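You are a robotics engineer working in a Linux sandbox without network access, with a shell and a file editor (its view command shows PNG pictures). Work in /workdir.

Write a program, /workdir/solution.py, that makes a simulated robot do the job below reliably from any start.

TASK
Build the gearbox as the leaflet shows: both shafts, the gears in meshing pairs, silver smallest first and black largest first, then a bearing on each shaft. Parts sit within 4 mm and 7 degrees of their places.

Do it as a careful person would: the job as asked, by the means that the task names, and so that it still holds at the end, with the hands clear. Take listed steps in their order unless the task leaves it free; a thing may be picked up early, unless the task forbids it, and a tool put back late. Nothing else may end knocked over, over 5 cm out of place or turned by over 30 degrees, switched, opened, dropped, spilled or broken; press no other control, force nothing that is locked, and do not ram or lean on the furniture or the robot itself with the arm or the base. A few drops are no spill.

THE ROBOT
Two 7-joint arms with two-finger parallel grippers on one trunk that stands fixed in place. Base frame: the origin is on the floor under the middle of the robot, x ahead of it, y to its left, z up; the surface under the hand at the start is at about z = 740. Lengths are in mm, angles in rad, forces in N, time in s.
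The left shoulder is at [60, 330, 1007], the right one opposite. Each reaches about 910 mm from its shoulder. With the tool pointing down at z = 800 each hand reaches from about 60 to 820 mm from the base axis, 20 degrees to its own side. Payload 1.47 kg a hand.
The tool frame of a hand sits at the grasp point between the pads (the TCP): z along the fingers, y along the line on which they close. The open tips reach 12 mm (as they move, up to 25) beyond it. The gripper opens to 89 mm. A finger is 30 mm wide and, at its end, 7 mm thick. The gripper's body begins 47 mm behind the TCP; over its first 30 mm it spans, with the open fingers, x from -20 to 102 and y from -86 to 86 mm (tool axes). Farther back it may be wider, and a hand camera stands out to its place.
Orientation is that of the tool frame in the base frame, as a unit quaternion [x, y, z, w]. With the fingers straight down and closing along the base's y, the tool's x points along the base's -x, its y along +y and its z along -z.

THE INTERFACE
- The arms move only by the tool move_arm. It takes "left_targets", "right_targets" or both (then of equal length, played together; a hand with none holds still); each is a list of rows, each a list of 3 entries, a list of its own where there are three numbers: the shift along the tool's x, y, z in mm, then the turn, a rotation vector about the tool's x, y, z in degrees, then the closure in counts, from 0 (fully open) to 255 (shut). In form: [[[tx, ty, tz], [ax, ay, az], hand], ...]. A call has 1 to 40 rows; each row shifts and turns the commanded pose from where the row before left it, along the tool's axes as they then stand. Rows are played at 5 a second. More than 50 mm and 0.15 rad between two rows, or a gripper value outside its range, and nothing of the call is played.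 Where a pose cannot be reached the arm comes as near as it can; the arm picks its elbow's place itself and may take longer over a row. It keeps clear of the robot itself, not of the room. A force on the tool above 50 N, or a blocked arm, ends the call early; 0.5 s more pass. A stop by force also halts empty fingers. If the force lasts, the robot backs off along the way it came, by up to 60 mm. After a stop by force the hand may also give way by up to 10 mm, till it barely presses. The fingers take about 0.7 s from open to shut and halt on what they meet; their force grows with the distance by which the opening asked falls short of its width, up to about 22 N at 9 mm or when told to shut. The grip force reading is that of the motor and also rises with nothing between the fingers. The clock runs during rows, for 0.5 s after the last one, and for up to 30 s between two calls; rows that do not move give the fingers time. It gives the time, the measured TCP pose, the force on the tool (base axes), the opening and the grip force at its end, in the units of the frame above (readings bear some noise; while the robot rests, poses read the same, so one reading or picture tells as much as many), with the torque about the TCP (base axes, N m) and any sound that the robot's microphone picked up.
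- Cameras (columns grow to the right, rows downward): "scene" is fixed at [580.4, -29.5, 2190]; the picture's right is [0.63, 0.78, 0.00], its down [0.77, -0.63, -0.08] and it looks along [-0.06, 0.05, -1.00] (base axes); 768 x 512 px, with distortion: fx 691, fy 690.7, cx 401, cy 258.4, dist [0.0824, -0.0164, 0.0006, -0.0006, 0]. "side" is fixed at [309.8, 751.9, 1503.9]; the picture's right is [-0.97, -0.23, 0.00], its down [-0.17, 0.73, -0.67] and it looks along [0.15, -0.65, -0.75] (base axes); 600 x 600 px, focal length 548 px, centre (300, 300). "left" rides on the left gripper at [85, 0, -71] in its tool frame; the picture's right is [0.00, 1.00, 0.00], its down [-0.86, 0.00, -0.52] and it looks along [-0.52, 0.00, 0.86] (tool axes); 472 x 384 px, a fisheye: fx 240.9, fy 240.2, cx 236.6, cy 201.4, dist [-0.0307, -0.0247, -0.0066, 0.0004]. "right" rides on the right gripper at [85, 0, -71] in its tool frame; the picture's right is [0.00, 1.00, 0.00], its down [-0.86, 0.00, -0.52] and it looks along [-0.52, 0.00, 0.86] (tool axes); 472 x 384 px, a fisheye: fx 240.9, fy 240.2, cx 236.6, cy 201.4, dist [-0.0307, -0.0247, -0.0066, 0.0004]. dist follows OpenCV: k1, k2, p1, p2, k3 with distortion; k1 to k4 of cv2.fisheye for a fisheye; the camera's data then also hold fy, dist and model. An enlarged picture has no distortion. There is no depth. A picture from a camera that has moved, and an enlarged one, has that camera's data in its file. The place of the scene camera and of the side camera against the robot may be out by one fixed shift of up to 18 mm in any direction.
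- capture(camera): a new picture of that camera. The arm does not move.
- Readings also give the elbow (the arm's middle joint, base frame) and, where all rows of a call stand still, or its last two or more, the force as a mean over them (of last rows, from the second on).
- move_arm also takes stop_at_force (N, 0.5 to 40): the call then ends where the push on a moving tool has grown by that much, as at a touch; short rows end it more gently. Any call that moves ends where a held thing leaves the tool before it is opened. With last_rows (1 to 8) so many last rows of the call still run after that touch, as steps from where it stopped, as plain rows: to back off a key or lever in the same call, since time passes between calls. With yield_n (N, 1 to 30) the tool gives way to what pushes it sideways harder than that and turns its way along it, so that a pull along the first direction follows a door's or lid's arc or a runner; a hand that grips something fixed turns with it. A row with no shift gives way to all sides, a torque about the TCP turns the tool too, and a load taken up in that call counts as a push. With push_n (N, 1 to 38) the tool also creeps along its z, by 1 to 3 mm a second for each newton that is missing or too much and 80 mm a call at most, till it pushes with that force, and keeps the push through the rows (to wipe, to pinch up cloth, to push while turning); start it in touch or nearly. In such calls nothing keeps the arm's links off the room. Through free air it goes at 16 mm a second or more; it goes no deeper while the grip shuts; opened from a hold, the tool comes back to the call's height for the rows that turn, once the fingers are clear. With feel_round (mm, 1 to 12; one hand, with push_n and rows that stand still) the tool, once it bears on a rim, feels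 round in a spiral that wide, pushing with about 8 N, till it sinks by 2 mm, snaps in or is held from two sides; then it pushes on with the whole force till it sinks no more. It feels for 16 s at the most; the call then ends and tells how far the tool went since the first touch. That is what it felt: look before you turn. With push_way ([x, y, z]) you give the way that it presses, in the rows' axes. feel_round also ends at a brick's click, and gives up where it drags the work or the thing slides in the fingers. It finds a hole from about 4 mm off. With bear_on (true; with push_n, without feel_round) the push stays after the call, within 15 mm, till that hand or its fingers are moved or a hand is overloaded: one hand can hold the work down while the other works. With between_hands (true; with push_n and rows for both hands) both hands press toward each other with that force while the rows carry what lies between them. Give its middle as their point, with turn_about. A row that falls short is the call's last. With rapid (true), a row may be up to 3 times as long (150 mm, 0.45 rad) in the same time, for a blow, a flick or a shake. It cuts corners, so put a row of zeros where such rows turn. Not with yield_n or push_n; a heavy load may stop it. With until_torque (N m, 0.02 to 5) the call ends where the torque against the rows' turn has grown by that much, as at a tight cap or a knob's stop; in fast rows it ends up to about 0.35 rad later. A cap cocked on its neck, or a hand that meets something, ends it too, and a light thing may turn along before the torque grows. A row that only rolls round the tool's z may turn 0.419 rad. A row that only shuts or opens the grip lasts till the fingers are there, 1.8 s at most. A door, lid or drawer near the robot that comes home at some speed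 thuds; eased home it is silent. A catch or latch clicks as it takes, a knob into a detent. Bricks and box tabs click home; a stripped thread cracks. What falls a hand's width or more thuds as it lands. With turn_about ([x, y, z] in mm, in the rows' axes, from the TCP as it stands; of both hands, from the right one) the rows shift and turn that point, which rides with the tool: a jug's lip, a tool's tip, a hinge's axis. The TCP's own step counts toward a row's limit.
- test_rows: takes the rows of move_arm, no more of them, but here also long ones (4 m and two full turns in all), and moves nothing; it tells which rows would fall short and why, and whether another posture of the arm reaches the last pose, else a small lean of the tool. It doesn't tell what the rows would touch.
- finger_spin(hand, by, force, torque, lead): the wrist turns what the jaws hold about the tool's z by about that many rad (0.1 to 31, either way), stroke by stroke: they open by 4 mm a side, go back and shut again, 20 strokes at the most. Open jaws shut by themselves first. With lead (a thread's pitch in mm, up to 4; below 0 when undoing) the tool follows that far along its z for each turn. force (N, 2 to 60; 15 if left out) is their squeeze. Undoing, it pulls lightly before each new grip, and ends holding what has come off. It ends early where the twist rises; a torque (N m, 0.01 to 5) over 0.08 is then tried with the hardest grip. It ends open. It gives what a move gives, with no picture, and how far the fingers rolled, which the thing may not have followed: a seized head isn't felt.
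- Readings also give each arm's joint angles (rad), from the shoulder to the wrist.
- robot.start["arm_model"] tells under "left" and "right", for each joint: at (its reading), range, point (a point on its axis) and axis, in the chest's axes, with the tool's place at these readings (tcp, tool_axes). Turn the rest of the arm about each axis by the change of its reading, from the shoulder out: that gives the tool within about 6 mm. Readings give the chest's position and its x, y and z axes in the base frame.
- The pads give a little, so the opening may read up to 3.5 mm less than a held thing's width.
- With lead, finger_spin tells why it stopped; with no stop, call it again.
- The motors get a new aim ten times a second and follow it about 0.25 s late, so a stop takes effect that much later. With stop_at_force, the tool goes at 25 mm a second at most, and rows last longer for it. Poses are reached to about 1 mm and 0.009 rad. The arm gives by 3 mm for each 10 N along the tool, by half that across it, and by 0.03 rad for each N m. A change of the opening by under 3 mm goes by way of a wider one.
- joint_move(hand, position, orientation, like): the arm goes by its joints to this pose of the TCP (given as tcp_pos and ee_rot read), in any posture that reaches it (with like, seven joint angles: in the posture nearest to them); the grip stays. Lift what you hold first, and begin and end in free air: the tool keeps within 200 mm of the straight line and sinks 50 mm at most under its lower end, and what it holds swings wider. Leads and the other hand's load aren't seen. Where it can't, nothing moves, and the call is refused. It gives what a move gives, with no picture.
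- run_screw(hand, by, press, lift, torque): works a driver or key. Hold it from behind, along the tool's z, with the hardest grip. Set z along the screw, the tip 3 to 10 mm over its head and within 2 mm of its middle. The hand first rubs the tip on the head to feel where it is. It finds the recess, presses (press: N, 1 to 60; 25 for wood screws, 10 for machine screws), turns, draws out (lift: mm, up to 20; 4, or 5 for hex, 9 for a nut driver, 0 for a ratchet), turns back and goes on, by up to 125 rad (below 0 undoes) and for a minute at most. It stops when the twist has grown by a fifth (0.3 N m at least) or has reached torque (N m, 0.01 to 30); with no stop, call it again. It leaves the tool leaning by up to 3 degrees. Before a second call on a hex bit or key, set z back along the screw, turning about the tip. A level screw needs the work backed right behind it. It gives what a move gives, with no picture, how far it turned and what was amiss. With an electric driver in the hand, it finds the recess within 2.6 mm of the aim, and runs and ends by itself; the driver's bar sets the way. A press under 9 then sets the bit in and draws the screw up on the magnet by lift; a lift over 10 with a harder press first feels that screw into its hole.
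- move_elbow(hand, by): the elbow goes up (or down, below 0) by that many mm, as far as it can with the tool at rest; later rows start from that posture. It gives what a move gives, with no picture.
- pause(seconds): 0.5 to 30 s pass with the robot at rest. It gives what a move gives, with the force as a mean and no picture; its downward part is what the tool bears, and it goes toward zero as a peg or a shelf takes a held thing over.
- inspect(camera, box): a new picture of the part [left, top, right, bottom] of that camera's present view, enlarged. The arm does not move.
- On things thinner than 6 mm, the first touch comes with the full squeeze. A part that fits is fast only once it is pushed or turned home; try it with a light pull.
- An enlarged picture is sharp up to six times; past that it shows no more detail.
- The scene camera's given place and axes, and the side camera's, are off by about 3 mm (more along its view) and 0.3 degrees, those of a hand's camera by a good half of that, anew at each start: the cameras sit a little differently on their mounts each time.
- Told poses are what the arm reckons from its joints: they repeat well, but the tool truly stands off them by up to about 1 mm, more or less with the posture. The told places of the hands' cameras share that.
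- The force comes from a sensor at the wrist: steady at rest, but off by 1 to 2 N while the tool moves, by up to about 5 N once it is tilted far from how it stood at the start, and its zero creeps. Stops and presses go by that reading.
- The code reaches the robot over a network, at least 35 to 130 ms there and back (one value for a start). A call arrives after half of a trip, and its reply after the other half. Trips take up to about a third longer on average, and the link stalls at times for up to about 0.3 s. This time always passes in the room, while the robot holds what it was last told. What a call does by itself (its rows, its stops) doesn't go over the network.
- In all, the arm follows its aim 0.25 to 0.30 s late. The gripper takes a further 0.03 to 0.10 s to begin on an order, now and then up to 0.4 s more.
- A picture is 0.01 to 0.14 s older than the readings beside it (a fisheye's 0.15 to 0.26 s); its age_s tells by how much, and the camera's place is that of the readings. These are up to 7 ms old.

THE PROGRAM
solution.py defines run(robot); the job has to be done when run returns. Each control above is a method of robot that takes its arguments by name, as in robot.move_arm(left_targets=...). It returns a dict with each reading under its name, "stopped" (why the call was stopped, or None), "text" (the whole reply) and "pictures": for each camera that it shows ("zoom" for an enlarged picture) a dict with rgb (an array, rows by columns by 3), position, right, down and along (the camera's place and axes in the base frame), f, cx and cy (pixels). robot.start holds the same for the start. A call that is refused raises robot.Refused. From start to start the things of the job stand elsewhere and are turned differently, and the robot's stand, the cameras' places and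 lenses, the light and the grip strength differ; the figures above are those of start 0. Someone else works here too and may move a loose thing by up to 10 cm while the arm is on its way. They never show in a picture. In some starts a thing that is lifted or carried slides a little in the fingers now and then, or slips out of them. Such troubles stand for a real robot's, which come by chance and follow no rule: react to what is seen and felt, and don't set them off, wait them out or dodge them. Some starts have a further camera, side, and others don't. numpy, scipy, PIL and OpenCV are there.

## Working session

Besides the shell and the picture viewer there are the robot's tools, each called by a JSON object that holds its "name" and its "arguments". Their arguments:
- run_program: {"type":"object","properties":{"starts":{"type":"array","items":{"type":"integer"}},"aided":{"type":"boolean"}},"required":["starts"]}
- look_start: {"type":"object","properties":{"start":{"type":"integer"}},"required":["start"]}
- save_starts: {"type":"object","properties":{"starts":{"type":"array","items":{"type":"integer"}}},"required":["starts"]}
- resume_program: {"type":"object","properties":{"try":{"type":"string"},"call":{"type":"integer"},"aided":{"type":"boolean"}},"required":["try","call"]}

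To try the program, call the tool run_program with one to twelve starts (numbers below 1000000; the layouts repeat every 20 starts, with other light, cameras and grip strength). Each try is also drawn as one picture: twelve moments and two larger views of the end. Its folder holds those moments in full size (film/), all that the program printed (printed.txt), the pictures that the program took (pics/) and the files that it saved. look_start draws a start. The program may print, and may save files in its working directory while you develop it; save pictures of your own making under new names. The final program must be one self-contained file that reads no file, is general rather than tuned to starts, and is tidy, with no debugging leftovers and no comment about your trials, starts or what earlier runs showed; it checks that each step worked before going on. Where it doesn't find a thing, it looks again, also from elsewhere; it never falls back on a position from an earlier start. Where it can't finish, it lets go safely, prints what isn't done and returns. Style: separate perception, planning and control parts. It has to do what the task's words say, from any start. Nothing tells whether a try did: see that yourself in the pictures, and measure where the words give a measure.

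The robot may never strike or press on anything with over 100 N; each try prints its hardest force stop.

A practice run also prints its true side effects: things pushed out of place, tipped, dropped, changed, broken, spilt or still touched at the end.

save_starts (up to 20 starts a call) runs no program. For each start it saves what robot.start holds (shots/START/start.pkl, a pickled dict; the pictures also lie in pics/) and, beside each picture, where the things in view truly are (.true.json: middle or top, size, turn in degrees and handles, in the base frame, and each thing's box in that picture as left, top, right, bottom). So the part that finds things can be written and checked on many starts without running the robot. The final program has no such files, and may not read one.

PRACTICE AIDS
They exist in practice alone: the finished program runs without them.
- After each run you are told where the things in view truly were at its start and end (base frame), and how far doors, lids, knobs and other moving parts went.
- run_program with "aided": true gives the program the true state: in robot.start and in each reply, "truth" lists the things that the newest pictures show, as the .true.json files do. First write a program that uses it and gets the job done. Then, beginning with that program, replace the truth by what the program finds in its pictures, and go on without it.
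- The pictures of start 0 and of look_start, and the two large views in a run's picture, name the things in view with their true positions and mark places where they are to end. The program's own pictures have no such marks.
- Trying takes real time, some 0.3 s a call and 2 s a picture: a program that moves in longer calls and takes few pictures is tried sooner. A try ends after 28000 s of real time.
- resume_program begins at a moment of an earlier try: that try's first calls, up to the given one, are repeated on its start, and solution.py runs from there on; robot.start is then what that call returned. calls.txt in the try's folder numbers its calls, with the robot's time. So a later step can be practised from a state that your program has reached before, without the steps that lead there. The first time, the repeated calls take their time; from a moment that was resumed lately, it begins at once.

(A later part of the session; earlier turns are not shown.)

```bash
cd /workdir; cat src/e_plan.py src/f_arm.py
```

```text
# =============================================================================
# Planning
# =============================================================================

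DOWN = np.diag([-1.0, 1.0, -1.0])
PALM = 47.0
FULL_OPENING = 89.0
TIP_GAP = 2.0
GRASP_ROOM = 16.0
TIGHT_ROOM = 8.0
LEANS = (0.0, 0.1, 0.2, 0.3, 0.42, 0.58, 0.8)
MOST_LEAN = 1.1
SET_DOWN_COST = 45.0
APPROACH = 65.0
SHAFT_GRIP_DEPTH = 32.0
CARRY_Z = STACK_TOP + 16.0


def tip_reach(opening):
    """How far the finger tips reach beyond the TCP; they move on arcs."""
    return np.sqrt(55.0 ** 2 - (opening / 2 - 8.94) ** 2) - 29.64


def hand_points(width, room):
    """Points on the fingers, the palm, the camera and the wrist, with the fingers that much wider than a part."""
    inner, outer, tip = width / 2, (width + room) / 2, tip_reach(width)
    return np.vstack([grid((-15, 15), (inner, outer + 7.5), tip, 6.0),
                      *(grid((-15, 15), (inner, outer + 7.5 + 0.15 * back), tip - back, 15.0) for back in (6.0, 12.0, 18.0, 25.0, 32.0)),
                      grid((-20, 20), (inner + 8.0, outer + 28.0), tip - 38.0, 10.0),
                      grid((-20, 20), (inner + 8.0, outer + 42.0), tip - 50.0, 12.0),
                      grid((-20, 20), (0, 86), -PALM, 10.0),
                      grid((26, 102), (0, 45), -PALM, 11.0),
                      grid((-38, 102), (0, 50), -PALM - 35.0, 25.0),
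                      *(circle(48.0, z, spacing=25.0)[:, :3] for z in (-120.0, -170.0, -220.0, -270.0))])


def post(place, radius, top):
    return wall(place, place, radius, top)


def wall(start, end, radius, top):
    """An obstacle: all that lies below top and within radius of a level line."""
    return [start[0], start[1], end[0], end[1], radius, top]


def gaps(points, obstacles):
    """For each point and obstacle, the level distance between them and the point's height above it."""
    obstacles = np.asarray(obstacles, float)
    along, offsets = obstacles[:, 2:4] - obstacles[:, :2], points[:, None, :2] - obstacles[:, :2]
    share = np.clip((offsets * along).sum(-1) / ((along ** 2).sum(-1) + 1e-9), 0.0, 1.0)
    level = np.linalg.norm(offsets - share[..., None] * along, axis=-1) - obstacles[:, 4]
    return level, points[:, 2:] - obstacles[:, 5]


def room_around(points, obstacles):
    return float(np.maximum(*gaps(points, obstacles)).min())


class Relief:
    """The obstacles about a place as maps of their height, widened by ever larger margins."""
    MARGINS = np.array([0.5, 1.2, 2.0, 3.0, 4.5, 7.0, 12.0, 25.0])
    CELL, CELLS = 0.7, 640

    def __init__(self, place, obstacles, floor=TABLE_Z):
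        self.corner = place[:2] - self.CELL * self.CELLS / 2
        layers = [np.full((self.CELLS, self.CELLS), floor - 0.5, np.float32) for _ in self.MARGINS]
        for *ends, radius, top in sorted(obstacles, key=lambda obstacle: obstacle[5]):
            start, end = np.rint((np.reshape(ends, (2, 2)) - self.corner) / self.CELL).astype(int).tolist()
            for layer, margin in zip(layers, self.MARGINS) if top > floor else ():
                cv2.line(layer, start, end, float(top), round(2 * (radius + margin) / self.CELL))
        self.heights, self.highest = np.stack(layers, -1), layers[-1].max()

    def shortfalls(self, points):
        """For sets of points, how much too low they are for each margin."""
        cells = np.clip(np.rint((points[..., :2] - self.corner) / self.CELL).astype(int), 0, self.CELLS - 1)
        return (self.heights[cells[..., 1], cells[..., 0]] + TIP_GAP - points[..., 2:]).max(-2, initial=0.0)

    def room(self, points):
        """The widest margin that sets of points keep, or 0."""
        return ((self.shortfalls(points) < 0.1) * self.MARGINS).max(-1)

    def clear(self, tool, points):
        """How far a tool with these points must be lifted to keep the usual margin, and its room then."""
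        lift = float(self.shortfalls(tool.apply(points))[2])
        return lift, float(self.room(tool.apply(points) + lift * UP))


def case_obstacles(case):
    corners = zip(((42, 14), (-2, 14), (-2, -14), (42, -14)), np.pi / 2 * np.arange(4))
    pocket = [[x, y, 0.0] + 38.0 * heading(start + step) for (x, y), start in corners
              for step in np.linspace(0.0, np.pi / 2, 7)]
    chamber = [[*CRANK_CENTRE, 0.0] + 49.0 * heading(angle) for angle in np.linspace(0.0, 2 * np.pi, 20, endpoint=False)]
    plate = [(-147.0, -67.0, 0.0), (103.0, -67.0, 0.0), (103.0, 67.0, 0.0), (-147.0, 67.0, 0.0)]
    obstacles = [post(case.apply([x, y, 0.0]), 7.0, RIM_Z) for x, y in BOLT_HOLES]
    for outline, top in ((pocket, RIM_Z), (chamber, RIM_Z), (plate, BOARD_Z)):
        outline = case.apply(outline)
        obstacles += [wall(start, end, 3.0, top) for start, end in zip(outline, np.roll(outline, 1, axis=0))]
    return obstacles + [wall(*case.apply([(*CRANK_CENTRE, 0.0), (30.0, 0.0, 0.0)]), 47.0, SEAT_Z - 0.5)]


def leaflet_obstacles(leaflet):
    depth, height = LEAFLET_TOP
    return [wall(*leaflet.apply([(x, side * LEAFLET_HALF_WIDTH, 0.0) for side in (-1, 1)]), 10.0,
                 TABLE_Z + height * min(1.0, (x + 12.0) / depth) + 5.0) for x in np.arange(0.0, 200.0, 15.0)]


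def part_obstacles(kind, pose):
    if isinstance(kind, Shaft):
        spine = np.linspace(*pose.apply(kind.ends[::-1]), 1 + int(10.0 * np.sin(pose.tilt)))
        return [post(point, 7.5 if kind.black else 6.0, point[2] + COLLAR_RADIUS * np.sin(pose.tilt)) for point in spine]
    return [post(pose.place, kind.radius, pose.place[2] + kind.radius * np.sin(pose.tilt) + 5.0)]


@dataclass
class Bench:
    """What is known about the things on the bench."""
    case: Pose = None
    leaflet: Pose = None
    holders: list = field(default_factory=list)
    loose: list = field(default_factory=list)
    built: dict = field(default_factory=dict)

    def obstacles(self, but=None):
        """All that is in the way, but for the part that is to be gripped."""
        obstacles = case_obstacles(self.case) if self.case else [post([0.0, 0.0], 0.0, TABLE_Z)]
        obstacles += leaflet_obstacles(self.leaflet) if self.leaflet else []
        obstacles += [post(holder, 24.0, HOLDER_Z) for holder in self.holders]
        parts = [(part.kind, part.pose) for part in self.loose if part.kind and not (but and part.coincides(but))]
        parts += [(step.kind, Pose(step.place_in(self.case))) for step in self.built]
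        return obstacles + [obstacle for part in parts for obstacle in part_obstacles(*part)]

    def bare_seats(self):
        return [step.seat for step in STEPS[:2] if step not in self.built]

    def wanted(self):
        return list(dict.fromkeys(step.kind for step in STEPS if step not in self.built))

    def in_case(self, point, margin=0.0):
        x, y, _ = self.case.local(point)
        return -140.0 - margin < x < 83.0 + margin and abs(y) < 55.0 + margin

    def floors(self, point):
        """The heights at which something may rest at this place, the lowest first."""
        if not self.in_case(point):
            return [TABLE_Z, BOARD_Z]
        return [SEAT_Z, RIM_Z] + sorted({step.z + rise for step in self.built if step in STEPS[2:] for rise in (5.0, 7.0)})

    def is_fitted(self, part):
        return any(type(step.kind) is type(part.kind) and np.linalg.norm(step.place_in(self.case) - part.pose.place) < 8.0
                   for step in self.built)

    def on_leaflet(self, view, point):
        if self.leaflet is None:
            return False
        x, y, _ = self.leaflet.local(view.slide(point, TABLE_Z))
        return x > 0.0 and abs(y) < LEAFLET_HALF_WIDTH

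    def belongs_to_fixtures(self, view, point):
        """Whether what is seen at this point is the leaflet, a bearing of the case or a fitted part."""
        centres = [self.case.apply([x, 0.0, 0.0]) for x in (CRANK_CENTRE[0], 0.0, SEAT_SPACING)]
        centres += [self.case.apply([x, y, RIM_Z - SEAT_Z]) for x, y in BOLT_HOLES]
        centres += [step.place_in(self.case) + step.kind.top * UP for step in self.built]
        return self.on_leaflet(view, point) or any(flat_distance(view.slide(point, at[2]), at) < 10.0 for at in centres)

    def note(self, parts, centre, radius):
        """Takes what was just seen about a place instead of what was thought to be there."""
        self.loose = parts + [old for old in self.loose
                              if flat_distance(old.middle, centre) > radius and not any(map(old.coincides, parts))]

    def leads(self, kind):
        """The sightings that may be the part: its own, then those that no other missing part accounts for."""
        def promise(part):
            missing = sum(step.kind is part.kind for step in STEPS if step not in self.built)
            better = sum(other.kind is part.kind and other.score > part.score for other in self.loose)
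            return 3.0 + part.score if part.kind is kind else -part.score if better < missing else part.score

        return sorted((part for part in self.loose if part.kind is kind or not part.close_up), key=promise, reverse=True)


def shunning(options, tried, weight):
    """Poses with costs, made dearer where they resemble poses that have been tried."""
    return [(cost + weight * sum(np.exp(-(mismatch(pose, old) / 60.0) ** 2) for old in tried), pose) for cost, pose in options]


def lowest_z(kind, pose):
    return pose.place[2] - kind.depth(pose.axis)


def floor_under(part, floors):
    return max([floor for floor in floors if floor < lowest_z(part.kind, part.pose) + 3.0], default=TABLE_Z)


def ledge_under(part, floor):
    """The edge on which a leaning wheel rests, a little lower than it is: the fingers may come down to it."""
    uphill = -unit(part.pose.axis * [1.0, 1.0, 0.0])
    underside = part.pose.apply(part.kind.ends[0])
    top = floor + BOARD_Z - TABLE_Z
    run = np.clip((top - underside[2]) / np.tan(part.pose.tilt), -part.kind.radius, part.kind.radius)
    middle, across = underside + (run + 42.0) * uphill, 60.0 * np.cross(UP, uphill)
    return wall(middle - across, middle + across, 40.0, top - 1.0)


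@dataclass
class Grasp(Pose):
    """A pose of the tool, the width of what it grips there, and by how much more the fingers open first."""
    width: float = 0.0
    room: float = 0.0


def most_pitch(kind):
    """The greatest angle between the tool and a held part's axis at which the part can be fitted."""
    return 1.15 if isinstance(kind, Shaft) else 0.55


def grips_across(kind, pose):
    """Ways to close the fingers across a part's axis, a gear with a pad on two teeth.

    Each gives the tool's axes, a point, the most and the least that the tips may pass it, and a cost.
    """
    teeth = getattr(kind, "teeth", 0)
    if teeth:
        angles = np.pi / 2 + np.pi / teeth * np.arange(1, 2 * teeth + 1, 1 if teeth % 2 else 2)
    else:
        angles = np.radians(np.arange(0, 360, 10)) + (bearing_of(UP @ pose.axes) if pose.tilt > 0.05 else 0.0)
    for angle in angles:
        square = pose.axes @ yawed(angle) @ DOWN
        upright = np.arctan2(-square[2, 0], -square[2, 2])
        for pitch in {0.0, *(round(upright + lean, 2) for lean in np.outer(LEANS, [-1.0, 1.0]).ravel())}:
            axes, slant = square @ turn([0.0, pitch, 0.0]), abs(np.sin(pitch))
            cost = 15.0 * abs(axes[2, 1]) + (25.0 * abs(pitch) if abs(pitch) < most_pitch(kind) else SET_DOWN_COST)
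            if isinstance(kind, Shaft):
                yield axes, pose.apply((kind.top - SHAFT_GRIP_DEPTH - 12.0 * slant) * UP), (24.0, 2.5), cost
            else:
                yield axes, pose.place, (kind.top - TIP_GAP + 5.0 * slant, kind.top - 6.5 + 3.0 * slant), cost


def grips_by_faces(kind, pose):
    """Ways to pinch the upper edge of a leaning wheel by its two faces, given as grips_across does."""
    level = unit(np.cross(UP, pose.axis))
    for side in (-1.0, 1.0):
        square = np.column_stack([side * level, side * pose.axis, np.cross(level, pose.axis)])
        for roll in (0.0, -0.2, 0.2, -0.4, 0.4):
            for pitch in (0.0, -0.3, 0.3, -0.6, 0.6):
                axes = square @ turn([0.0, pitch, 0.0])
                yield (turn(roll * level) @ axes, pose.place - (kind.radius - 5.0) * axes[:, 2], (13.0, 2.5),
                       SET_DOWN_COST + 30.0 * abs(roll))


def plan_grasps(part, floor, obstacles, roughness):
    """Grasps for a part, each with a cost."""
    kind, pose = part.kind, part.pose
    wheel, leaning = isinstance(kind, Wheel), pose.tilt > 0.05
    relief = Relief(pose.place, obstacles + ([ledge_under(part, floor)] if leaning and wheel else []), floor)
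    grips = [(2 * kind.radius, grips_across(kind, pose))] + [(FACE_WIDTH, grips_by_faces(kind, pose))] * (wheel and leaning)
    doubt = 10.0 if wheel and leaning else 60.0 if wheel or leaning else 0.0
    shifts = np.array(np.linspace(-12.0, 12.0, 13) if wheel or leaning else [0.0])[:, None]
    lacks, grasps = np.linspace(0.0, 1.0, 8), []
    for width, ways in grips:
        tip, hands = tip_reach(width), [(room, hand_points(width, room)) for room in (GRASP_ROOM, TIGHT_ROOM)]
        pads = grid((-17, 17), (width / 2 - 4.0, (width + GRASP_ROOM) / 2 + 10.0), tip, 3.0)
        for axes, point, (most, least), cost in ways:
            if -axes[2, 2] < np.cos(MOST_LEAN):
                continue
            places = point + shifts[..., None] * axes[:, 0] + np.outer(most + lacks * (least - most) - tip, axes[:, 2])
            costs = cost - 8.0 * axes[2, 2] + 8.0 + 13.0 * lacks + 0.05 * shifts ** 2 + 0.2 * abs(shifts)
            for room, hand in hands:
                hand = hand @ axes.T
                free = relief.room(places[:, :, None] + hand[hand[:, 2] + places[..., 2].min() < relief.highest + TIP_GAP])
                for row, total in enumerate(costs + 0.8 * (GRASP_ROOM - room) + 20.0 / (free + 1e-9)):
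                    grasp = Grasp(places[row, total.argmin()], axes, width, room)
                    if total.min() < 1e3 and relief.room(hand[::3] + grasp.apply(-APPROACH * UP)) > 4.0:
                        grasps.append((total.min() + doubt * roughness(grasp.apply(pads)), grasp))
    return grasps


def between_pads(held):
    """A part's pose in the tool once the pads have drawn it midway between them and square to them."""
    axis = held.axis * ([0.0, 1.0, 0.0] if abs(held.axis[1]) > 0.7 else [1.0, 0.0, 1.0])
    return Pose(held.place * [1.0, 0.0, 1.0], turn(rotation_between(held.axis, unit(axis))) @ held.axes)


def meshing_turns(step, bench):
    """The turns about its axis that a part may have in its place."""
    if step.kind not in BLACK_GEARS:
        return bench.case.yaw + np.radians(np.arange(0, 360, 10))
    mate = STEPS[STEPS.index(step) - 1]
    teeth, between = step.kind.teeth, bench.case.yaw
    first = between + np.pi + (np.pi - mate.kind.teeth * (bench.built[mate].yaw - between)) / teeth
    return first + 2 * np.pi / teeth * np.arange(teeth)


def plan_fits(step, held, bench):
    """Tool poses at which to let go of a part held at this pose in the tool, each with a cost.

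    Where the palm would meet a shaft's top, the part is let go higher up and slides the rest of the way.
    """
    place, points = step.place_in(bench.case), hand_points(2 * step.kind.radius, TIGHT_ROOM)
    relief, outward = Relief(place, bench.obstacles()), bench.case.axes[:, 0] * (2 * step.seat - 1)
    most_lift, fits = 7.0 if isinstance(step.kind, Shaft) else min(32.0, STACK_TOP - 18.0 - step.z), []
    for angle in meshing_turns(step, bench):
        tool = Pose(place + 0.3 * UP, yawed(angle)) * held.inverse()
        lift, room = relief.clear(tool, points)
        if lift < most_lift and -tool.axis[2] > np.cos(most_pitch(step.kind) + 0.05):
            fits.append((0.7 * lift + 20.0 / room - 3.0 * tool.axes[:, 0] @ outward, tool.moved(lift * UP)))
    return fits


def entry_depth(step, part_pose):
    """How far a part at this pose has gone onto its shaft or into its seat."""
    return SEAT_Z + (SHAFTS[step.seat].top if isinstance(step.kind, Wheel) else 0.0) - lowest_z(step.kind, part_pose)


def plan_set_downs(kind, held, spot, obstacles):
    """Tool poses, each with a cost, that lay a held part on the table at a free spot, as flat as may be."""
    points, relief, downs = hand_points(2 * kind.radius, GRASP_ROOM), Relief(spot, obstacles), []
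    for yaw in np.radians(np.arange(0, 360, 20)):
        for pitch in np.linspace(-0.8, 0.8, 9):
            tool = Pose(np.zeros(3), yawed(yaw) @ DOWN @ turn([0.0, pitch, 0.0]))
            part = tool * held
            tool = tool.moved(at_height(spot - part.apply(kind.middle), TABLE_Z - lowest_z(kind, part)))
            lift, room = relief.clear(tool, points)
            askew = np.pi / 2 - part.tilt if isinstance(kind, Shaft) else part.tilt
            downs.append((20.0 / room + lift + 20.0 * askew + 5.0 * abs(pitch), tool.moved(lift * UP)))
    return downs


def plan_hovers(place, obstacles):
    """Poses from which the hand's camera looks down at what lies under place, each with a cost."""
    points, hovers = hand_points(FULL_OPENING, 0.0)[::2], []
    for back in (0.0, 50.0):
        for yaw in np.radians(np.arange(0, 360, 15)):
            tool = Pose(place - [back, 0.0, 0.0], yawed(yaw) @ DOWN)
            room = room_around(tool.apply(points), obstacles)
            if room > 10.0:
                hovers.append((20.0 / room + back * (0.1 + 0.2 * np.cos(yaw)) ** 2 + 0.1 * back, tool))
    return hovers


def lean_and_yaw(tool):
    lean = rotation_between(UP, -tool.axis)
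    return lean, bearing_of((turn(-lean) @ tool.axes @ DOWN)[:, 0])


def sweep(start, end, roll=None, stride=45.0):
    """Poses at even steps along the straight way, the hand turning about the vertical by roll."""
    (lean, yaw), (end_lean, end_yaw) = lean_and_yaw(start), lean_and_yaw(end)
    roll = wrap(end_yaw - yaw) if roll is None else roll
    swing = abs(roll) + np.linalg.norm(end_lean - lean)
    count = int(np.ceil(max(np.linalg.norm(end.place - start.place) / stride, swing / 0.14) - 1e-6))
    return [Pose(start.place + share * (end.place - start.place),
                 turn(lean + share * (end_lean - lean)) @ yawed(yaw + share * roll) @ DOWN)
            for share in np.arange(1, count + 1) / max(count, 1)]


def plan_route(start, end, roll, obstacles, load=None, held=None):
    """Up, across and down; higher, or by way of a line nearer to the robot, if something is in the way."""
    if mismatch(Pose(at_height(start.place, end.place[2]), start.axes), end) < 12.0:
        return sweep(start, end)
    hand, routes = hand_points(FULL_OPENING, 0.0)[::4], []
    spine = held.apply(np.linspace(*load.ends, 4)) if load else np.zeros((1, 3))
    height = CARRY_Z + max(25.0, *(-(spine @ pose.axes[2]).min() for pose in (start, end)))

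    def room_at(pose):
        room = room_around(pose.apply(hand), obstacles)
        if load is None:
            return room
        level, above = gaps(pose.apply(spine), obstacles)
        return min(room, np.maximum(level - load.width / 2, above - load.most_slide + 6.0).min())

    for back, higher in ((0.0, 0.0), (0.0, 40.0), (60.0, 0.0), (60.0, 40.0), (120.0, 40.0), (200.0, 40.0)):
        rise, fall = (Pose(at_height(pose.place, max(height + higher, pose.place[2])), pose.axes) for pose in (start, end))
        first, last = rise.moved([-back, 0.0, 0.0]), fall.moved([-back, 0.0, 0.0])
        across = sweep(rise, first) + sweep(first, last, roll) + sweep(last, fall)
        room = min(map(room_at, across[:-1]), default=np.inf)
        routes.append((min(room, 12.0) - 0.01 * (back + higher), sweep(start, rise) + across + sweep(fall, end)))
        if room > 12.0:
            break
    return best_of(routes)[1]


# =============================================================================
# Control
# =============================================================================

class Setback(Exception):
    """A move did not go as planned; the step can be tried again."""


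class OutOfReach(Setback):
    """The arm cannot take a pose; the other arm perhaps can."""


class Lost(Setback):
    """The part left the hand, but is not known to be in its place."""


class Failure(Exception):
    """The job cannot go on."""


MOST_ROWS = 40
REST_ROWS = 3
WRIST_LIMIT = 2.88
WRIST_BEHIND_TCP = 247.0
EASY_REACH = (280.0, 620.0)
LOW_ELBOW = 1150.0
PARKING = np.array([200.0, 630.0, 1030.0])


class Arm:
    """One arm with its gripper and its camera."""

    def __init__(self, robot, side):
        self.robot, self.side = robot, side
        self.sign = 1.0 if side == "left" else -1.0
        self.shoulder = np.array([60.0, 330.0 * self.sign, 1007.0])
        self.parking = PARKING * [1.0, self.sign, 1.0]
        self.reading, self.closure = robot.start, 0
        self.aim = self.pose
        self.mount = None
        self.load, self.held = None, None
        self.lens = View(robot.start["pictures"][side])
        self.camera_in_tool = self.pose.inverse() * self.lens.camera

    @property
    def pose(self):
        axes = Rotation.from_quat(self.reading[f"{self.side}_ee_rot"]).as_matrix()
        return Pose(np.array(self.reading[f"{self.side}_tcp_pos"], float), axes)

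    @property
    def opening(self):
        return self.reading[f"{self.side}_opening"]

    @property
    def parked(self):
        return flat_distance(self.aim.place, self.parking) < 20.0

    def rows_through(self, poses):
        steps = [before.inverse() * after for before, after in zip([self.aim] + poses, poses)]
        return {f"{self.side}_targets": [[step.place.tolist(), np.degrees(rotation_vector(step.axes)).tolist(), self.closure]
                                         for step in steps]}

    def anchor(self, point=(0.0, 0.0, 0.0)):
        """Reckons the next rows from where a point of the tool is measured to be, which makes up for the arm's play."""
        pose = self.pose
        askew = np.linalg.norm(rotation_vector(self.aim.axes.T @ pose.axes)) > 0.02
        axes = pose.axes if askew or "now the measured" in (self.reading.get("stopped") or "") else self.aim.axes
        self.aim = Pose(pose.apply(point) - axes @ point, axes)

    def play(self, poses, **options):
        """Moves through the poses. Returns False if the move was stopped on the way."""
        for first in range(0, len(poses), MOST_ROWS):
            part = poses[first:first + MOST_ROWS]
            self.reading = self.robot.move_arm(**self.rows_through(part), **options)
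            self.aim = part[-1]
            if self.reading["stopped"]:
                self.anchor()
            if self.load and self.opening < 2 * self.load.radius - 5.0:
                lost, self.load = self.load, None
                raise Lost(f"the {lost.name} slipped out of the fingers")
            if self.reading["stopped"]:
                return False
        return True

    def move(self, poses):
        """Moves through free air and comes to rest."""
        target = poses[-1] if poses else self.aim
        for _ in range(2):
            if not self.play(poses + [target] * REST_ROWS):
                raise Setback(f"the {self.side} arm was stopped: {self.reading['stopped']}")
            self.anchor()
            if mismatch(self.aim, target) < 3.0:
                return
            poses = sweep(self.aim, target)
        raise OutOfReach(f"the {self.side} arm fell {mismatch(self.aim, target):.0f} mm short")

    def move_to(self, target):
        self.move(sweep(self.aim, target))

    def feel_to(self, *legs, force):
        """Moves till a touch, along legs given as a target and a stride. Returns the way that is left."""
        poses = []
        for target, stride in legs:
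            poses += sweep(poses[-1] if poses else self.aim, target, stride=stride)
        self.play(poses or [self.aim], stop_at_force=force)
        return float(np.linalg.norm(self.aim.place - legs[-1][0].place))

    def raise_elbow(self):
        if self.reading[f"{self.side}_elbow"][2] < LOW_ELBOW:
            self.reading = self.robot.move_elbow(hand=self.side, by=300.0)
            self.anchor()

    def set_opening(self, opening):
        """The opening that the fingers take with the next move."""
        self.closure = int(np.clip((89.6 - opening) / 0.353, 0, 255))

    def grip(self, kind):
        self.set_opening(0.0)
        self.play([self.aim])
        if not -4.0 < self.opening - 2 * kind.radius < 4.0:
            raise Setback(f"the fingers closed to {self.opening:.0f} mm, not on the {kind.name}")
        self.load = kind

    def release(self, room):
        self.load = None
        self.set_opening(self.opening + room)
        self.play([self.aim])

    def wrist_from_shoulder(self, pose):
        return pose.place - WRIST_BEHIND_TCP * pose.axis - self.shoulder

    def roll_to(self, target):
        """The turn about the vertical that takes the hand to a pose, and about the wrist joint's angle there."""
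        shortest = wrap(lean_and_yaw(target)[1] - lean_and_yaw(self.aim)[1])
        swing = wrap(bearing_of(self.wrist_from_shoulder(target)) - bearing_of(self.wrist_from_shoulder(self.aim)))
        angle = self.reading[f"{self.side}_joint angles"][6] + self.sign * (shortest - swing)
        return shortest + self.sign * (wrap(angle) - angle), wrap(angle)

    def strain(self, pose):
        """A cost for a pose that takes the wrist very near to the shoulder or very far from it."""
        distance = np.linalg.norm(self.wrist_from_shoulder(pose)[:2])
        return ((distance - np.clip(distance, *EASY_REACH)) / 30.0) ** 2

    def route_to(self, target, obstacles):
        return plan_route(self.aim, target, self.roll_to(target)[0], obstacles, self.load, self.held)

    def travel(self, target, obstacles):
        self.move(self.route_to(target, obstacles))

    def can_follow(self, poses):
        poses = poses[::-1][::len(poses) // MOST_ROWS + 1][::-1]
        return not poses or "every row is in reach" in self.robot.test_rows(**self.rows_through(poses))["text"]

    def choose(self, options, obstacles, approach=0.0, wrist_limit=WRIST_LIMIT):
        """Of tool poses with costs, the cheapest that the arm can reach, going the last stretch along the tool."""
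        ranked, refused = [], []
        for cost, pose in options:
            roll, angle = self.roll_to(pose)
            if abs(angle) < wrist_limit:
                ranked.append((cost + self.strain(pose) + 0.6 * abs(roll) + 6.0 * max(0.0, abs(angle) - 2.5), pose))
        for _, pose in sorted(ranked, key=lambda option: option[0]):
            if len(refused) < 12 and all(mismatch(pose, other) > 20.0 for other in refused):
                before = pose.moved(-approach * pose.axis)
                if self.can_follow(self.route_to(before, obstacles) + sweep(before, pose)):
                    return pose
                refused.append(pose)
        raise OutOfReach(f"no fitting pose is in the {self.side} arm's reach")

    def park(self, obstacles):
        """Takes the arm out to its side, where it hides nothing and leaves room for the other."""
        spots = [(0.0, Pose(self.parking, yawed(yaw) @ DOWN)) for yaw in np.radians(np.arange(0, 360, 15))]
        self.travel(self.choose(spots, obstacles, wrist_limit=2.5), obstacles)

    def look_wide(self):
        return View(self.robot.capture(camera=self.side)["pictures"][self.side], self.mount)

    def look_at(self, points, radius):
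        """An enlarged picture of what lies within radius of some points."""
        points, camera = np.reshape(points, (-1, 3)), self.pose * self.camera_in_tool
        pixels = self.lens.project(points, camera)
        margins = radius * self.lens.focal[0] / np.linalg.norm(points - camera.place, axis=1, keepdims=True)
        low, high = (pixels - margins).min(0), (pixels + margins).max(0)
        half = min(max(high - low) / 2, self.lens.size[1] / 2 - 1)
        middle = np.clip((low + high) / 2, half, self.lens.size - half)
        box = [int(round(value)) for value in (*(middle - half), *(middle + half))]
        return View(self.robot.inspect(camera=self.side, box=box)["pictures"]["zoom"], self.mount)

    def look_at_part(self, kind, pose, slide=0.0):
        """An enlarged picture of a part, which may be that much lower."""
        ends = pose.apply(kind.ends)
        return self.look_at([*ends, *(ends - slide * UP)], kind.width / 2 + 8.0)
```

```bash
cd /workdir; cat src/g_job.py
```

```text
AREA = (np.array([160.0, -700.0]), np.array([820.0, 700.0]))
LOOK_Z = 905.0
SEARCH_Z = 1010.0
SURE = 0.33
LIKELY = 0.26
ATTEMPTS = 12
PROBES = [(0.0, 0.0), (0.0, 0.0), (2.5, 0.0), (-2.5, 0.0), (1.2, 2.2), (-1.2, -2.2), (-1.2, 2.2), (1.2, -2.2),
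          (5.0, 0.0), (-5.0, 0.0)]


class Job:
    """Carries out the leaflet's steps, looking before and after each."""

    def __init__(self, robot):
        self.robot, self.bench = robot, Bench()
        self.arms = [Arm(robot, "left"), Arm(robot, "right")]
        self.scene_shift, self.first_map = None, None
        self.tried, self.unreached = [], []

    # ---- The arms ----

    def park_arms(self, but=None):
        for arm in self.arms:
            if arm is not but and not arm.parked:
                arm.park(self.bench.obstacles())

    def take_arm(self, arm):
        """Makes this the one arm that works over the bench."""
        self.park_arms(but=arm)
        self.arm = arm
        if arm.mount is None:
            self.calibrate_camera()

    def hover(self, place, z, unlike=()):
        """Brings the camera over a place, if possible to a pose unlike the given ones."""
        arm, obstacles = self.arm, self.bench.obstacles()
        if arm.load is None:
            arm.set_opening(FULL_OPENING)
        hovers = shunning(plan_hovers(at_height(place, z), obstacles), unlike, 15.0)
        arm.travel(arm.choose(hovers, obstacles, wrist_limit=2.6), obstacles)
        arm.raise_elbow()

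    def hover_with_either_arm(self, place, z):
        """Returns whether an arm got there."""
        def cost(arm):
            failures = sum(failed is arm and flat_distance(where, place) < 40.0 for failed, where in self.unreached)
            return 2000.0 * failures - arm.sign * place[1] + 160.0 * arm.parked

        for arm in sorted((arm for arm in self.arms if arm.strain(Pose(place, DOWN)) < 20.0), key=cost):
            self.take_arm(arm)
            try:
                self.hover(place, z, self.tried)
                return True
            except OutOfReach:
                self.unreached.append((arm, place))
        return False

    def calibrate_camera(self):
        """Finds how the working hand's camera sits, from views of the case at three turns of the wrist."""
        arm, middle, views, poses = self.arm, self.bench.case.apply([-20.0, 0.0, 0.0]), [], []
        while len(views) < 3:
            self.hover(middle, LOOK_Z + 25.0, poses)
            views.append(arm.look_wide())
            poses.append(arm.aim)
        result = calibrate(views, middle[:2], self.bench.bare_seats())
        if result is None:
            raise Setback(f"the {arm.side} hand's camera did not make out the case")
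        arm.mount, self.bench.case = result

    # ---- Finding things ----

    def scene_views(self):
        """The scene camera's whole picture, and enlarged tiles of the working area."""
        whole = View(self.robot.capture(camera="scene")["pictures"]["scene"])
        area = whole.project(Map([], *AREA, BOARD_Z, 20.0).points.reshape(-1, 3))
        views, size = [whole], np.rint(whole.size * 0.375)
        for corner in [np.rint((whole.size - size) * [x, y]) for x in (0.0, 0.5, 1.0) for y in (0.0, 0.5, 1.0)]:
            if np.all((area > corner + 20) & (area < corner + size - 20), axis=1).sum() > 20:
                box = [int(value) for value in (*corner, *(corner + size))]
                views.append(View(self.robot.inspect(camera="scene", box=box)["pictures"]["zoom"]))
        return views

    def survey(self):
        """Looks over the whole bench with the arms out of the way, and notes what has turned up since the first look."""
        self.park_arms()
        views, bench, reach = self.scene_views(), self.bench, (AREA[0], AREA[1] + [200.0, 0.0])
        case = find_case(views, *AREA, bench.bare_seats())
        if self.scene_shift is None:
            if case is None:
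                raise Setback("the case is not to be seen")
            bench.case, bench.leaflet = case, find_leaflet(views[0], *reach)
            self.take_arm(self.arms[0])
            self.scene_shift = bench.case.place - case.place
        elif case and flat_distance(case.place + self.scene_shift, bench.case.place) > 12.0:
            bench.case = Pose(at_height(case.place + self.scene_shift, SEAT_Z), case.axes)
        views = [View(view.picture, Pose(self.scene_shift @ view.camera.axes)) for view in views]
        bench.leaflet = find_leaflet(views[0], *reach) or bench.leaflet
        chart = Map(views, *AREA, BOARD_Z + 10.0)
        self.first_map = self.first_map or chart
        bench.loose = self.parts_on(chart, 30)
        bench.loose += [Sighting(None, Pose(point), 1.0 + score) for point, score in find_changes(self.first_map, chart, 8)
                        if not bench.on_leaflet(views[0], point)]

    def parts_on(self, chart, count):
        """What the most striking spots on a map are."""
        bench, parts = self.bench, []
        spots = [spot for spot in find_spots(chart, 4 * count) if not bench.belongs_to_fixtures(spot[1], spot[0])]
        for point, view, ringed, salience in spots[:count]:
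            floors = bench.floors(view.slide(point, SEAT_Z + 10.0))
            part = identify(view, point, bench.wanted(), floors, 3.5 if ringed > 0.45 else 9.0)
            if part.score >= SURE and not bench.is_fitted(part):
                parts.append(settled(view, part, floors))
            elif salience > 0.6 and floors[0] == TABLE_Z:
                parts.append(Sighting(None, Pose(point), 0.3 * salience))
        return distinct(parts)

    def fallen_parts(self, view, kind, place):
        """Sightings of a part in whatever attitude about a place."""
        bench, points = self.bench, []
        for point in grid((-40, 40), (0, 40), 0.0, 40.0) + place:
            floors = bench.floors(point)
            points += [at_height(point, z) for z in np.arange(floors[0] + 12.0, floors[-1] + 20.0, 22.0)]
        return [part for part in hunt(view, kind, points, 22.0) if not bench.is_fitted(part)]

    def examine(self, lead, kind):
        """Looks for a part at a lead, from close above. Returns the part and the picture if it lies just there."""
        bench, place, radius = self.bench, lead.middle, 45.0 + 0.8 * kind.extent
        if not self.hover_with_either_arm(place, max(LOOK_Z, place[2] + 120.0)):
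            bench.loose.remove(lead)
            return None
        view = self.arm.look_at(place, radius)
        parts = self.parts_on(Map([view], place - radius, place + radius, lead.pose.place[2] + 6.0, 0.7), 3)
        closer = [see_again(view, lead, 8.0)] if lead.kind else []
        if all(part.kind is not kind or part.score < 1.25 * SURE for part in parts + closer):
            closer += self.fallen_parts(view, kind, place)
        parts += [settled(view, part, bench.floors(part.middle)) for part in closer
                  if part.score >= SURE and not bench.is_fitted(part)]
        parts = [replace(part, close_up=True) for part in distinct(parts) if part.kind]
        bench.note(parts, place, 25.0)
        for part in parts:
            if part.kind is kind and flat_distance(part.middle, place) < 25.0:
                return part, view
        self.tried.append(self.arm.aim)
        return None

    def look_around(self, place):
        """Searches the bench about a place with a hand's camera."""
        if self.hover_with_either_arm(place, SEARCH_Z):
            views = [self.arm.look_at(at_height(place, BOARD_Z) + [x, y, 0.0], 95.0) for x in (-70, 70) for y in (-70, 70)]
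            self.bench.note(self.parts_on(Map(views, place - 150.0, place + 150.0, BOARD_Z + 10.0), 10), place, 120.0)

    def searches(self, kind):
        """Ever wider searches for a part; each yields how many doubtful leads are then worth a close look."""
        bench = self.bench
        expected = [lead.middle for lead in bench.leads(kind) if lead.kind is kind]
        yield 0 if expected else 4
        if expected:
            self.look_around(expected[0])
            yield 0
        self.survey()
        yield 5
        for x in (SEAT_SPACING / 2, CRANK_CENTRE[0]) * 3:
            bench.loose.append(Sighting(None, Pose(bench.case.apply([x, 0.0, 7.0])), 2.5))
            yield 1
        yield 10
        places = [np.array([x, y, BOARD_Z]) for x in (330.0, 580.0) for y in np.arange(-500.0, 501.0, 250.0)]
        for place in sorted(places, key=lambda place: flat_distance(place, (expected + [bench.case.place])[0])):
            self.look_around(place)
            yield 1

    def find(self, kind):
        """The part as seen from close above, and the picture of it."""
        for doubtful in self.searches(kind):
            for looks in range(doubtful + 4):
                leads = [lead for lead in self.bench.leads(kind) if lead.kind is kind or looks < doubtful]
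                found = leads and self.examine(leads[0], kind)
                if found:
                    return found
        raise Failure(f"the {kind.name} is not to be found")

    def find_case_again(self):
        bench, view = self.bench, self.arm.look_wide()
        edges = case_edges(bench.bare_seats())
        case, share = refine([(view, edges)], bench.case, [2.0, 2.0, 0.5, 0.0, 0.0, 0.01], (3, 2, 1.5, 1.5))
        if share < 0.4:
            case = find_case([view], bench.case.place - 220.0, bench.case.place + 220.0, bench.bare_seats())
        if case is None:
            raise Setback("the case is not where it was")
        bench.case = Pose(at_height(case.place, SEAT_Z), case.axes)

    # ---- Handling ----

    def approach(self, part, view):
        """Brings the open fingers to just short of a part. Returns the grasp and the part as last seen."""
        arm, bench, kind = self.arm, self.bench, part.kind
        floors, obstacles = bench.floors(part.middle), bench.obstacles(but=part)
        floor = floor_under(part, floors)
        roughness = open_ground(view, part.middle, 45.0 + 0.6 * kind.extent, floor, part)
        arm.set_opening(2 * kind.radius + GRASP_ROOM)

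        def in_front(grasp):
            return mismatch(arm.aim, grasp.moved(-APPROACH * grasp.axis)) < 12.0

        for looks in range(4):
            grasps = shunning(plan_grasps(part, floor, obstacles, roughness), self.tried, 12.0)
            grasp = arm.choose([(cost - 5.0 * in_front(pose), pose) for cost, pose in grasps], bench.obstacles(), APPROACH)
            if looks and in_front(grasp):
                return grasp, part
            arm.travel(grasp.moved(-APPROACH * grasp.axis), bench.obstacles())
            view = arm.look_at_part(kind, part.pose)
            part = settled(view, see_again(view, part, 6.0), floors)
            if part.score < SURE:
                break
        self.tried.append(grasp)
        raise Setback(f"the {kind.name} does not lie as it was seen")

    def pick(self, part, view):
        arm, bench, kind = self.arm, self.bench, part.kind
        try:
            grasp, seen = self.approach(part, view)
        except OutOfReach:
            self.unreached.append((arm, part.middle))
            raise
        self.tried += [grasp, grasp * Pose(np.zeros(3), yawed(np.pi))]
        legs = [(grasp.moved(-back * grasp.axis), stride) for back, stride in ((APPROACH - 8.0, 4.0), (16.0, 5.0), (0.0, 3.0))]
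        if arm.feel_to(*legs, force=5.0) > 3.0:
            raise Setback(f"the fingers met something on the way to the {kind.name}")
        if arm.reading["stopped"]:
            arm.move_to(arm.aim.moved(-1.5 * grasp.axis))
        arm.grip(kind)
        del self.tried[-2:]
        arm.held = between_pads(arm.pose.inverse() * seen.pose)
        bench.note([], part.middle, 10.0)
        if isinstance(kind, Shaft) and abs(seen.pose.place[2] - HOLDER_Z) < 1.0:
            bench.holders.append(seen.pose.place)
        arm.move_to(arm.aim.moved(30.0 * UP))

    def measure_held(self):
        arm, kind = self.arm, self.arm.load
        view = arm.look_at_part(kind, arm.pose * arm.held, kind.most_slide)
        part = see_held(view, arm.pose, kind, arm.held)
        if part.score >= LIKELY:
            arm.held = arm.pose.inverse() * (tooth_phase(view, part) if kind in BLACK_GEARS else part.pose)

    def bring_over(self, step):
        """Carries the held part to above its place. Returns the tool's pose for letting go."""
        arm, obstacles = self.arm, self.bench.obstacles()
        goal = arm.choose(plan_fits(step, arm.held, self.bench), obstacles)
        rise = max(entry_depth(step, goal * arm.held) + step.kind.most_slide + 6.0, LOOK_Z - goal.place[2])
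        arm.travel(goal.moved(rise * UP), obstacles)
        return goal

    def push_home(self, step, goal):
        """Lowers the held part onto its shaft or into its seat. Returns whether it is far enough in to be let go."""
        arm, kind, depth = self.arm, step.kind, entry_depth(step, goal * self.arm.held)
        if arm.feel_to((goal.moved((depth + 5.0) * UP), 5.0), force=6.0) > 2.5:
            return False
        arm.anchor(arm.held.apply(kind.ends[0]))
        legs = [(depth + 2.0, 2.0), (depth - 6.0, 2.0), (min(13.0, depth - 6.0), 5.0), (0.0, 2.5)]
        left = arm.feel_to(*[(goal.moved(rise * UP), stride) for rise, stride in legs], force=8.0)
        if depth - left < 5.0:
            return False
        if isinstance(kind, Shaft) and left > 3.0:
            return depth - arm.feel_to((goal, 2.0), force=15.0) > 10.0
        for share in (0.3, -0.3, 0.5) if kind in BLACK_GEARS else ():
            if left > 3.0:
                turned = goal.swung((goal * arm.held).place, share * 2 * np.pi / kind.teeth * UP)
                arm.move(sweep(arm.aim, arm.aim.moved(3.0 * UP)) + [turned.moved((left + 3.0) * UP)])
                left = arm.feel_to((turned, 2.0), force=8.0)
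        return True

    def fit(self, step):
        """Puts the held part in its place and lets go. After a miss it measures again and aims a little aside."""
        arm = self.arm
        for x, y in PROBES:
            if self.bring_over(step).tilt < 0.45:
                self.find_case_again()
            self.measure_held()
            goal = self.bring_over(step)
            if self.push_home(step, goal.moved(yawed(lean_and_yaw(goal)[1]) @ [x, y, 0.0])):
                arm.release(TIGHT_ROOM)
                arm.move_to(Pose(at_height(arm.aim.place, max(LOOK_Z, step.z + 95.0)), arm.aim.axes))
                return
        raise Setback(f"the {step.kind.name} did not go into its place")

    def check(self, step):
        """Looks at the step's seat from above. Notes the part as built, or as loose if it sits too high."""
        arm, bench, kind = self.arm, self.bench, step.kind
        self.hover(step.place_in(bench.case), max(LOOK_Z, step.z + 95.0), self.tried)
        self.find_case_again()
        place = step.place_in(bench.case)
        view = arm.look_at_part(kind, Pose(place + 14.0 * UP), 14.0)
        part = see_fitted(view, step, bench.case)
        if part.score >= LIKELY and np.linalg.norm(part.pose.place - place) < 3.5:
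            bench.built[step] = tooth_phase(view, part) if kind in SILVER_GEARS else part.pose
            bench.note([], place, 10.0)
            return True
        if part.score >= LIKELY:
            bench.note([replace(part, score=1.5)], place, 10.0)
        self.tried.append(arm.aim)
        return False

    def set_down(self):
        """Lays the held part on a free spot of the bench and lets go."""
        arm, bench, kind, obstacles = self.arm, self.bench, self.arm.load, self.bench.obstacles()
        area = at_height(bench.case.place + [-20.0, 230.0 * arm.sign, 0.0], BOARD_Z + 2.0)
        self.hover(area, SEARCH_Z)
        roughness = open_ground(arm.look_at(area, 130.0), area, 130.0, BOARD_Z)
        patch = grid((-42, 42), (0, 42), 0.0, 3.0)
        spot = min(grid((-80, 80), (0, 80), 0.0, 10.0) + area,
                   key=lambda spot: roughness(spot + patch) + 0.5 / max(1.0, room_around(spot[None], obstacles) - 45.0))
        goal = arm.choose(plan_set_downs(kind, arm.held, spot, obstacles), obstacles)
        arm.travel(goal.moved((kind.most_slide + 20.0) * UP), obstacles)
        arm.feel_to((goal.moved(-3.0 * UP), 3.0), force=4.0)
        bench.loose.append(Sighting(kind, Pose(spot), 1.0))
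        arm.release(GRASP_ROOM)

    def free_hand(self):
        if self.arm.load:
            self.set_down()
        elif self.arm.aim.place[2] < LOOK_Z - 5.0:
            self.arm.release(TIGHT_ROOM)
        if self.arm.aim.place[2] < LOOK_Z - 5.0:
            self.arm.move_to(Pose(at_height(self.arm.aim.place, LOOK_Z), self.arm.aim.axes))

    # ---- The steps ----

    def recover(self, step, setback):
        """Frees the hand. A part that got away is looked for in its place, if that is near, and then under the hand."""
        bench, place = self.bench, self.arm.aim.place
        self.free_hand()
        if isinstance(setback, Lost) and not (bench.in_case(place, 40.0) and self.check(step)):
            bench.loose.append(Sighting(step.kind, Pose(at_height(place, bench.floors(place)[0] + 7.0)), 1.0))

    def fetch_and_fit(self, step):
        part, view = self.find(step.kind)
        if np.linalg.norm(part.pose.place - step.place_in(self.bench.case)) < 7.0 and self.check(step):
            return
        self.pick(part, view)
        self.fit(step)
        if not self.check(step):
            raise Lost(f"the {step.kind.name} does not sit in its place")

    def carry_out(self, step):
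        self.tried, self.unreached, setback = [], [], None
        for _ in range(ATTEMPTS):
            try:
                if setback:
                    self.recover(step, setback)
                if step not in self.bench.built:
                    self.fetch_and_fit(step)
                return
            except (Setback, self.robot.Refused) as trouble:
                print(f"{step}: {trouble}")
                setback = trouble
        raise Failure(f"the {step.kind.name} could not be fitted")

    def build(self):
        for step in STEPS:
            self.carry_out(step)


def run(robot):
    job = Job(robot)
    for stage in (job.build, job.free_hand, job.park_arms):
        try:
            stage()
        except (Failure, Setback, robot.Refused) as trouble:
            print(f"Stopped: {trouble}")
    missing = [str(step) for step in STEPS if step not in job.bench.built]
    print("Not done: " + ", ".join(missing) if missing else "The gearbox is built.")
```

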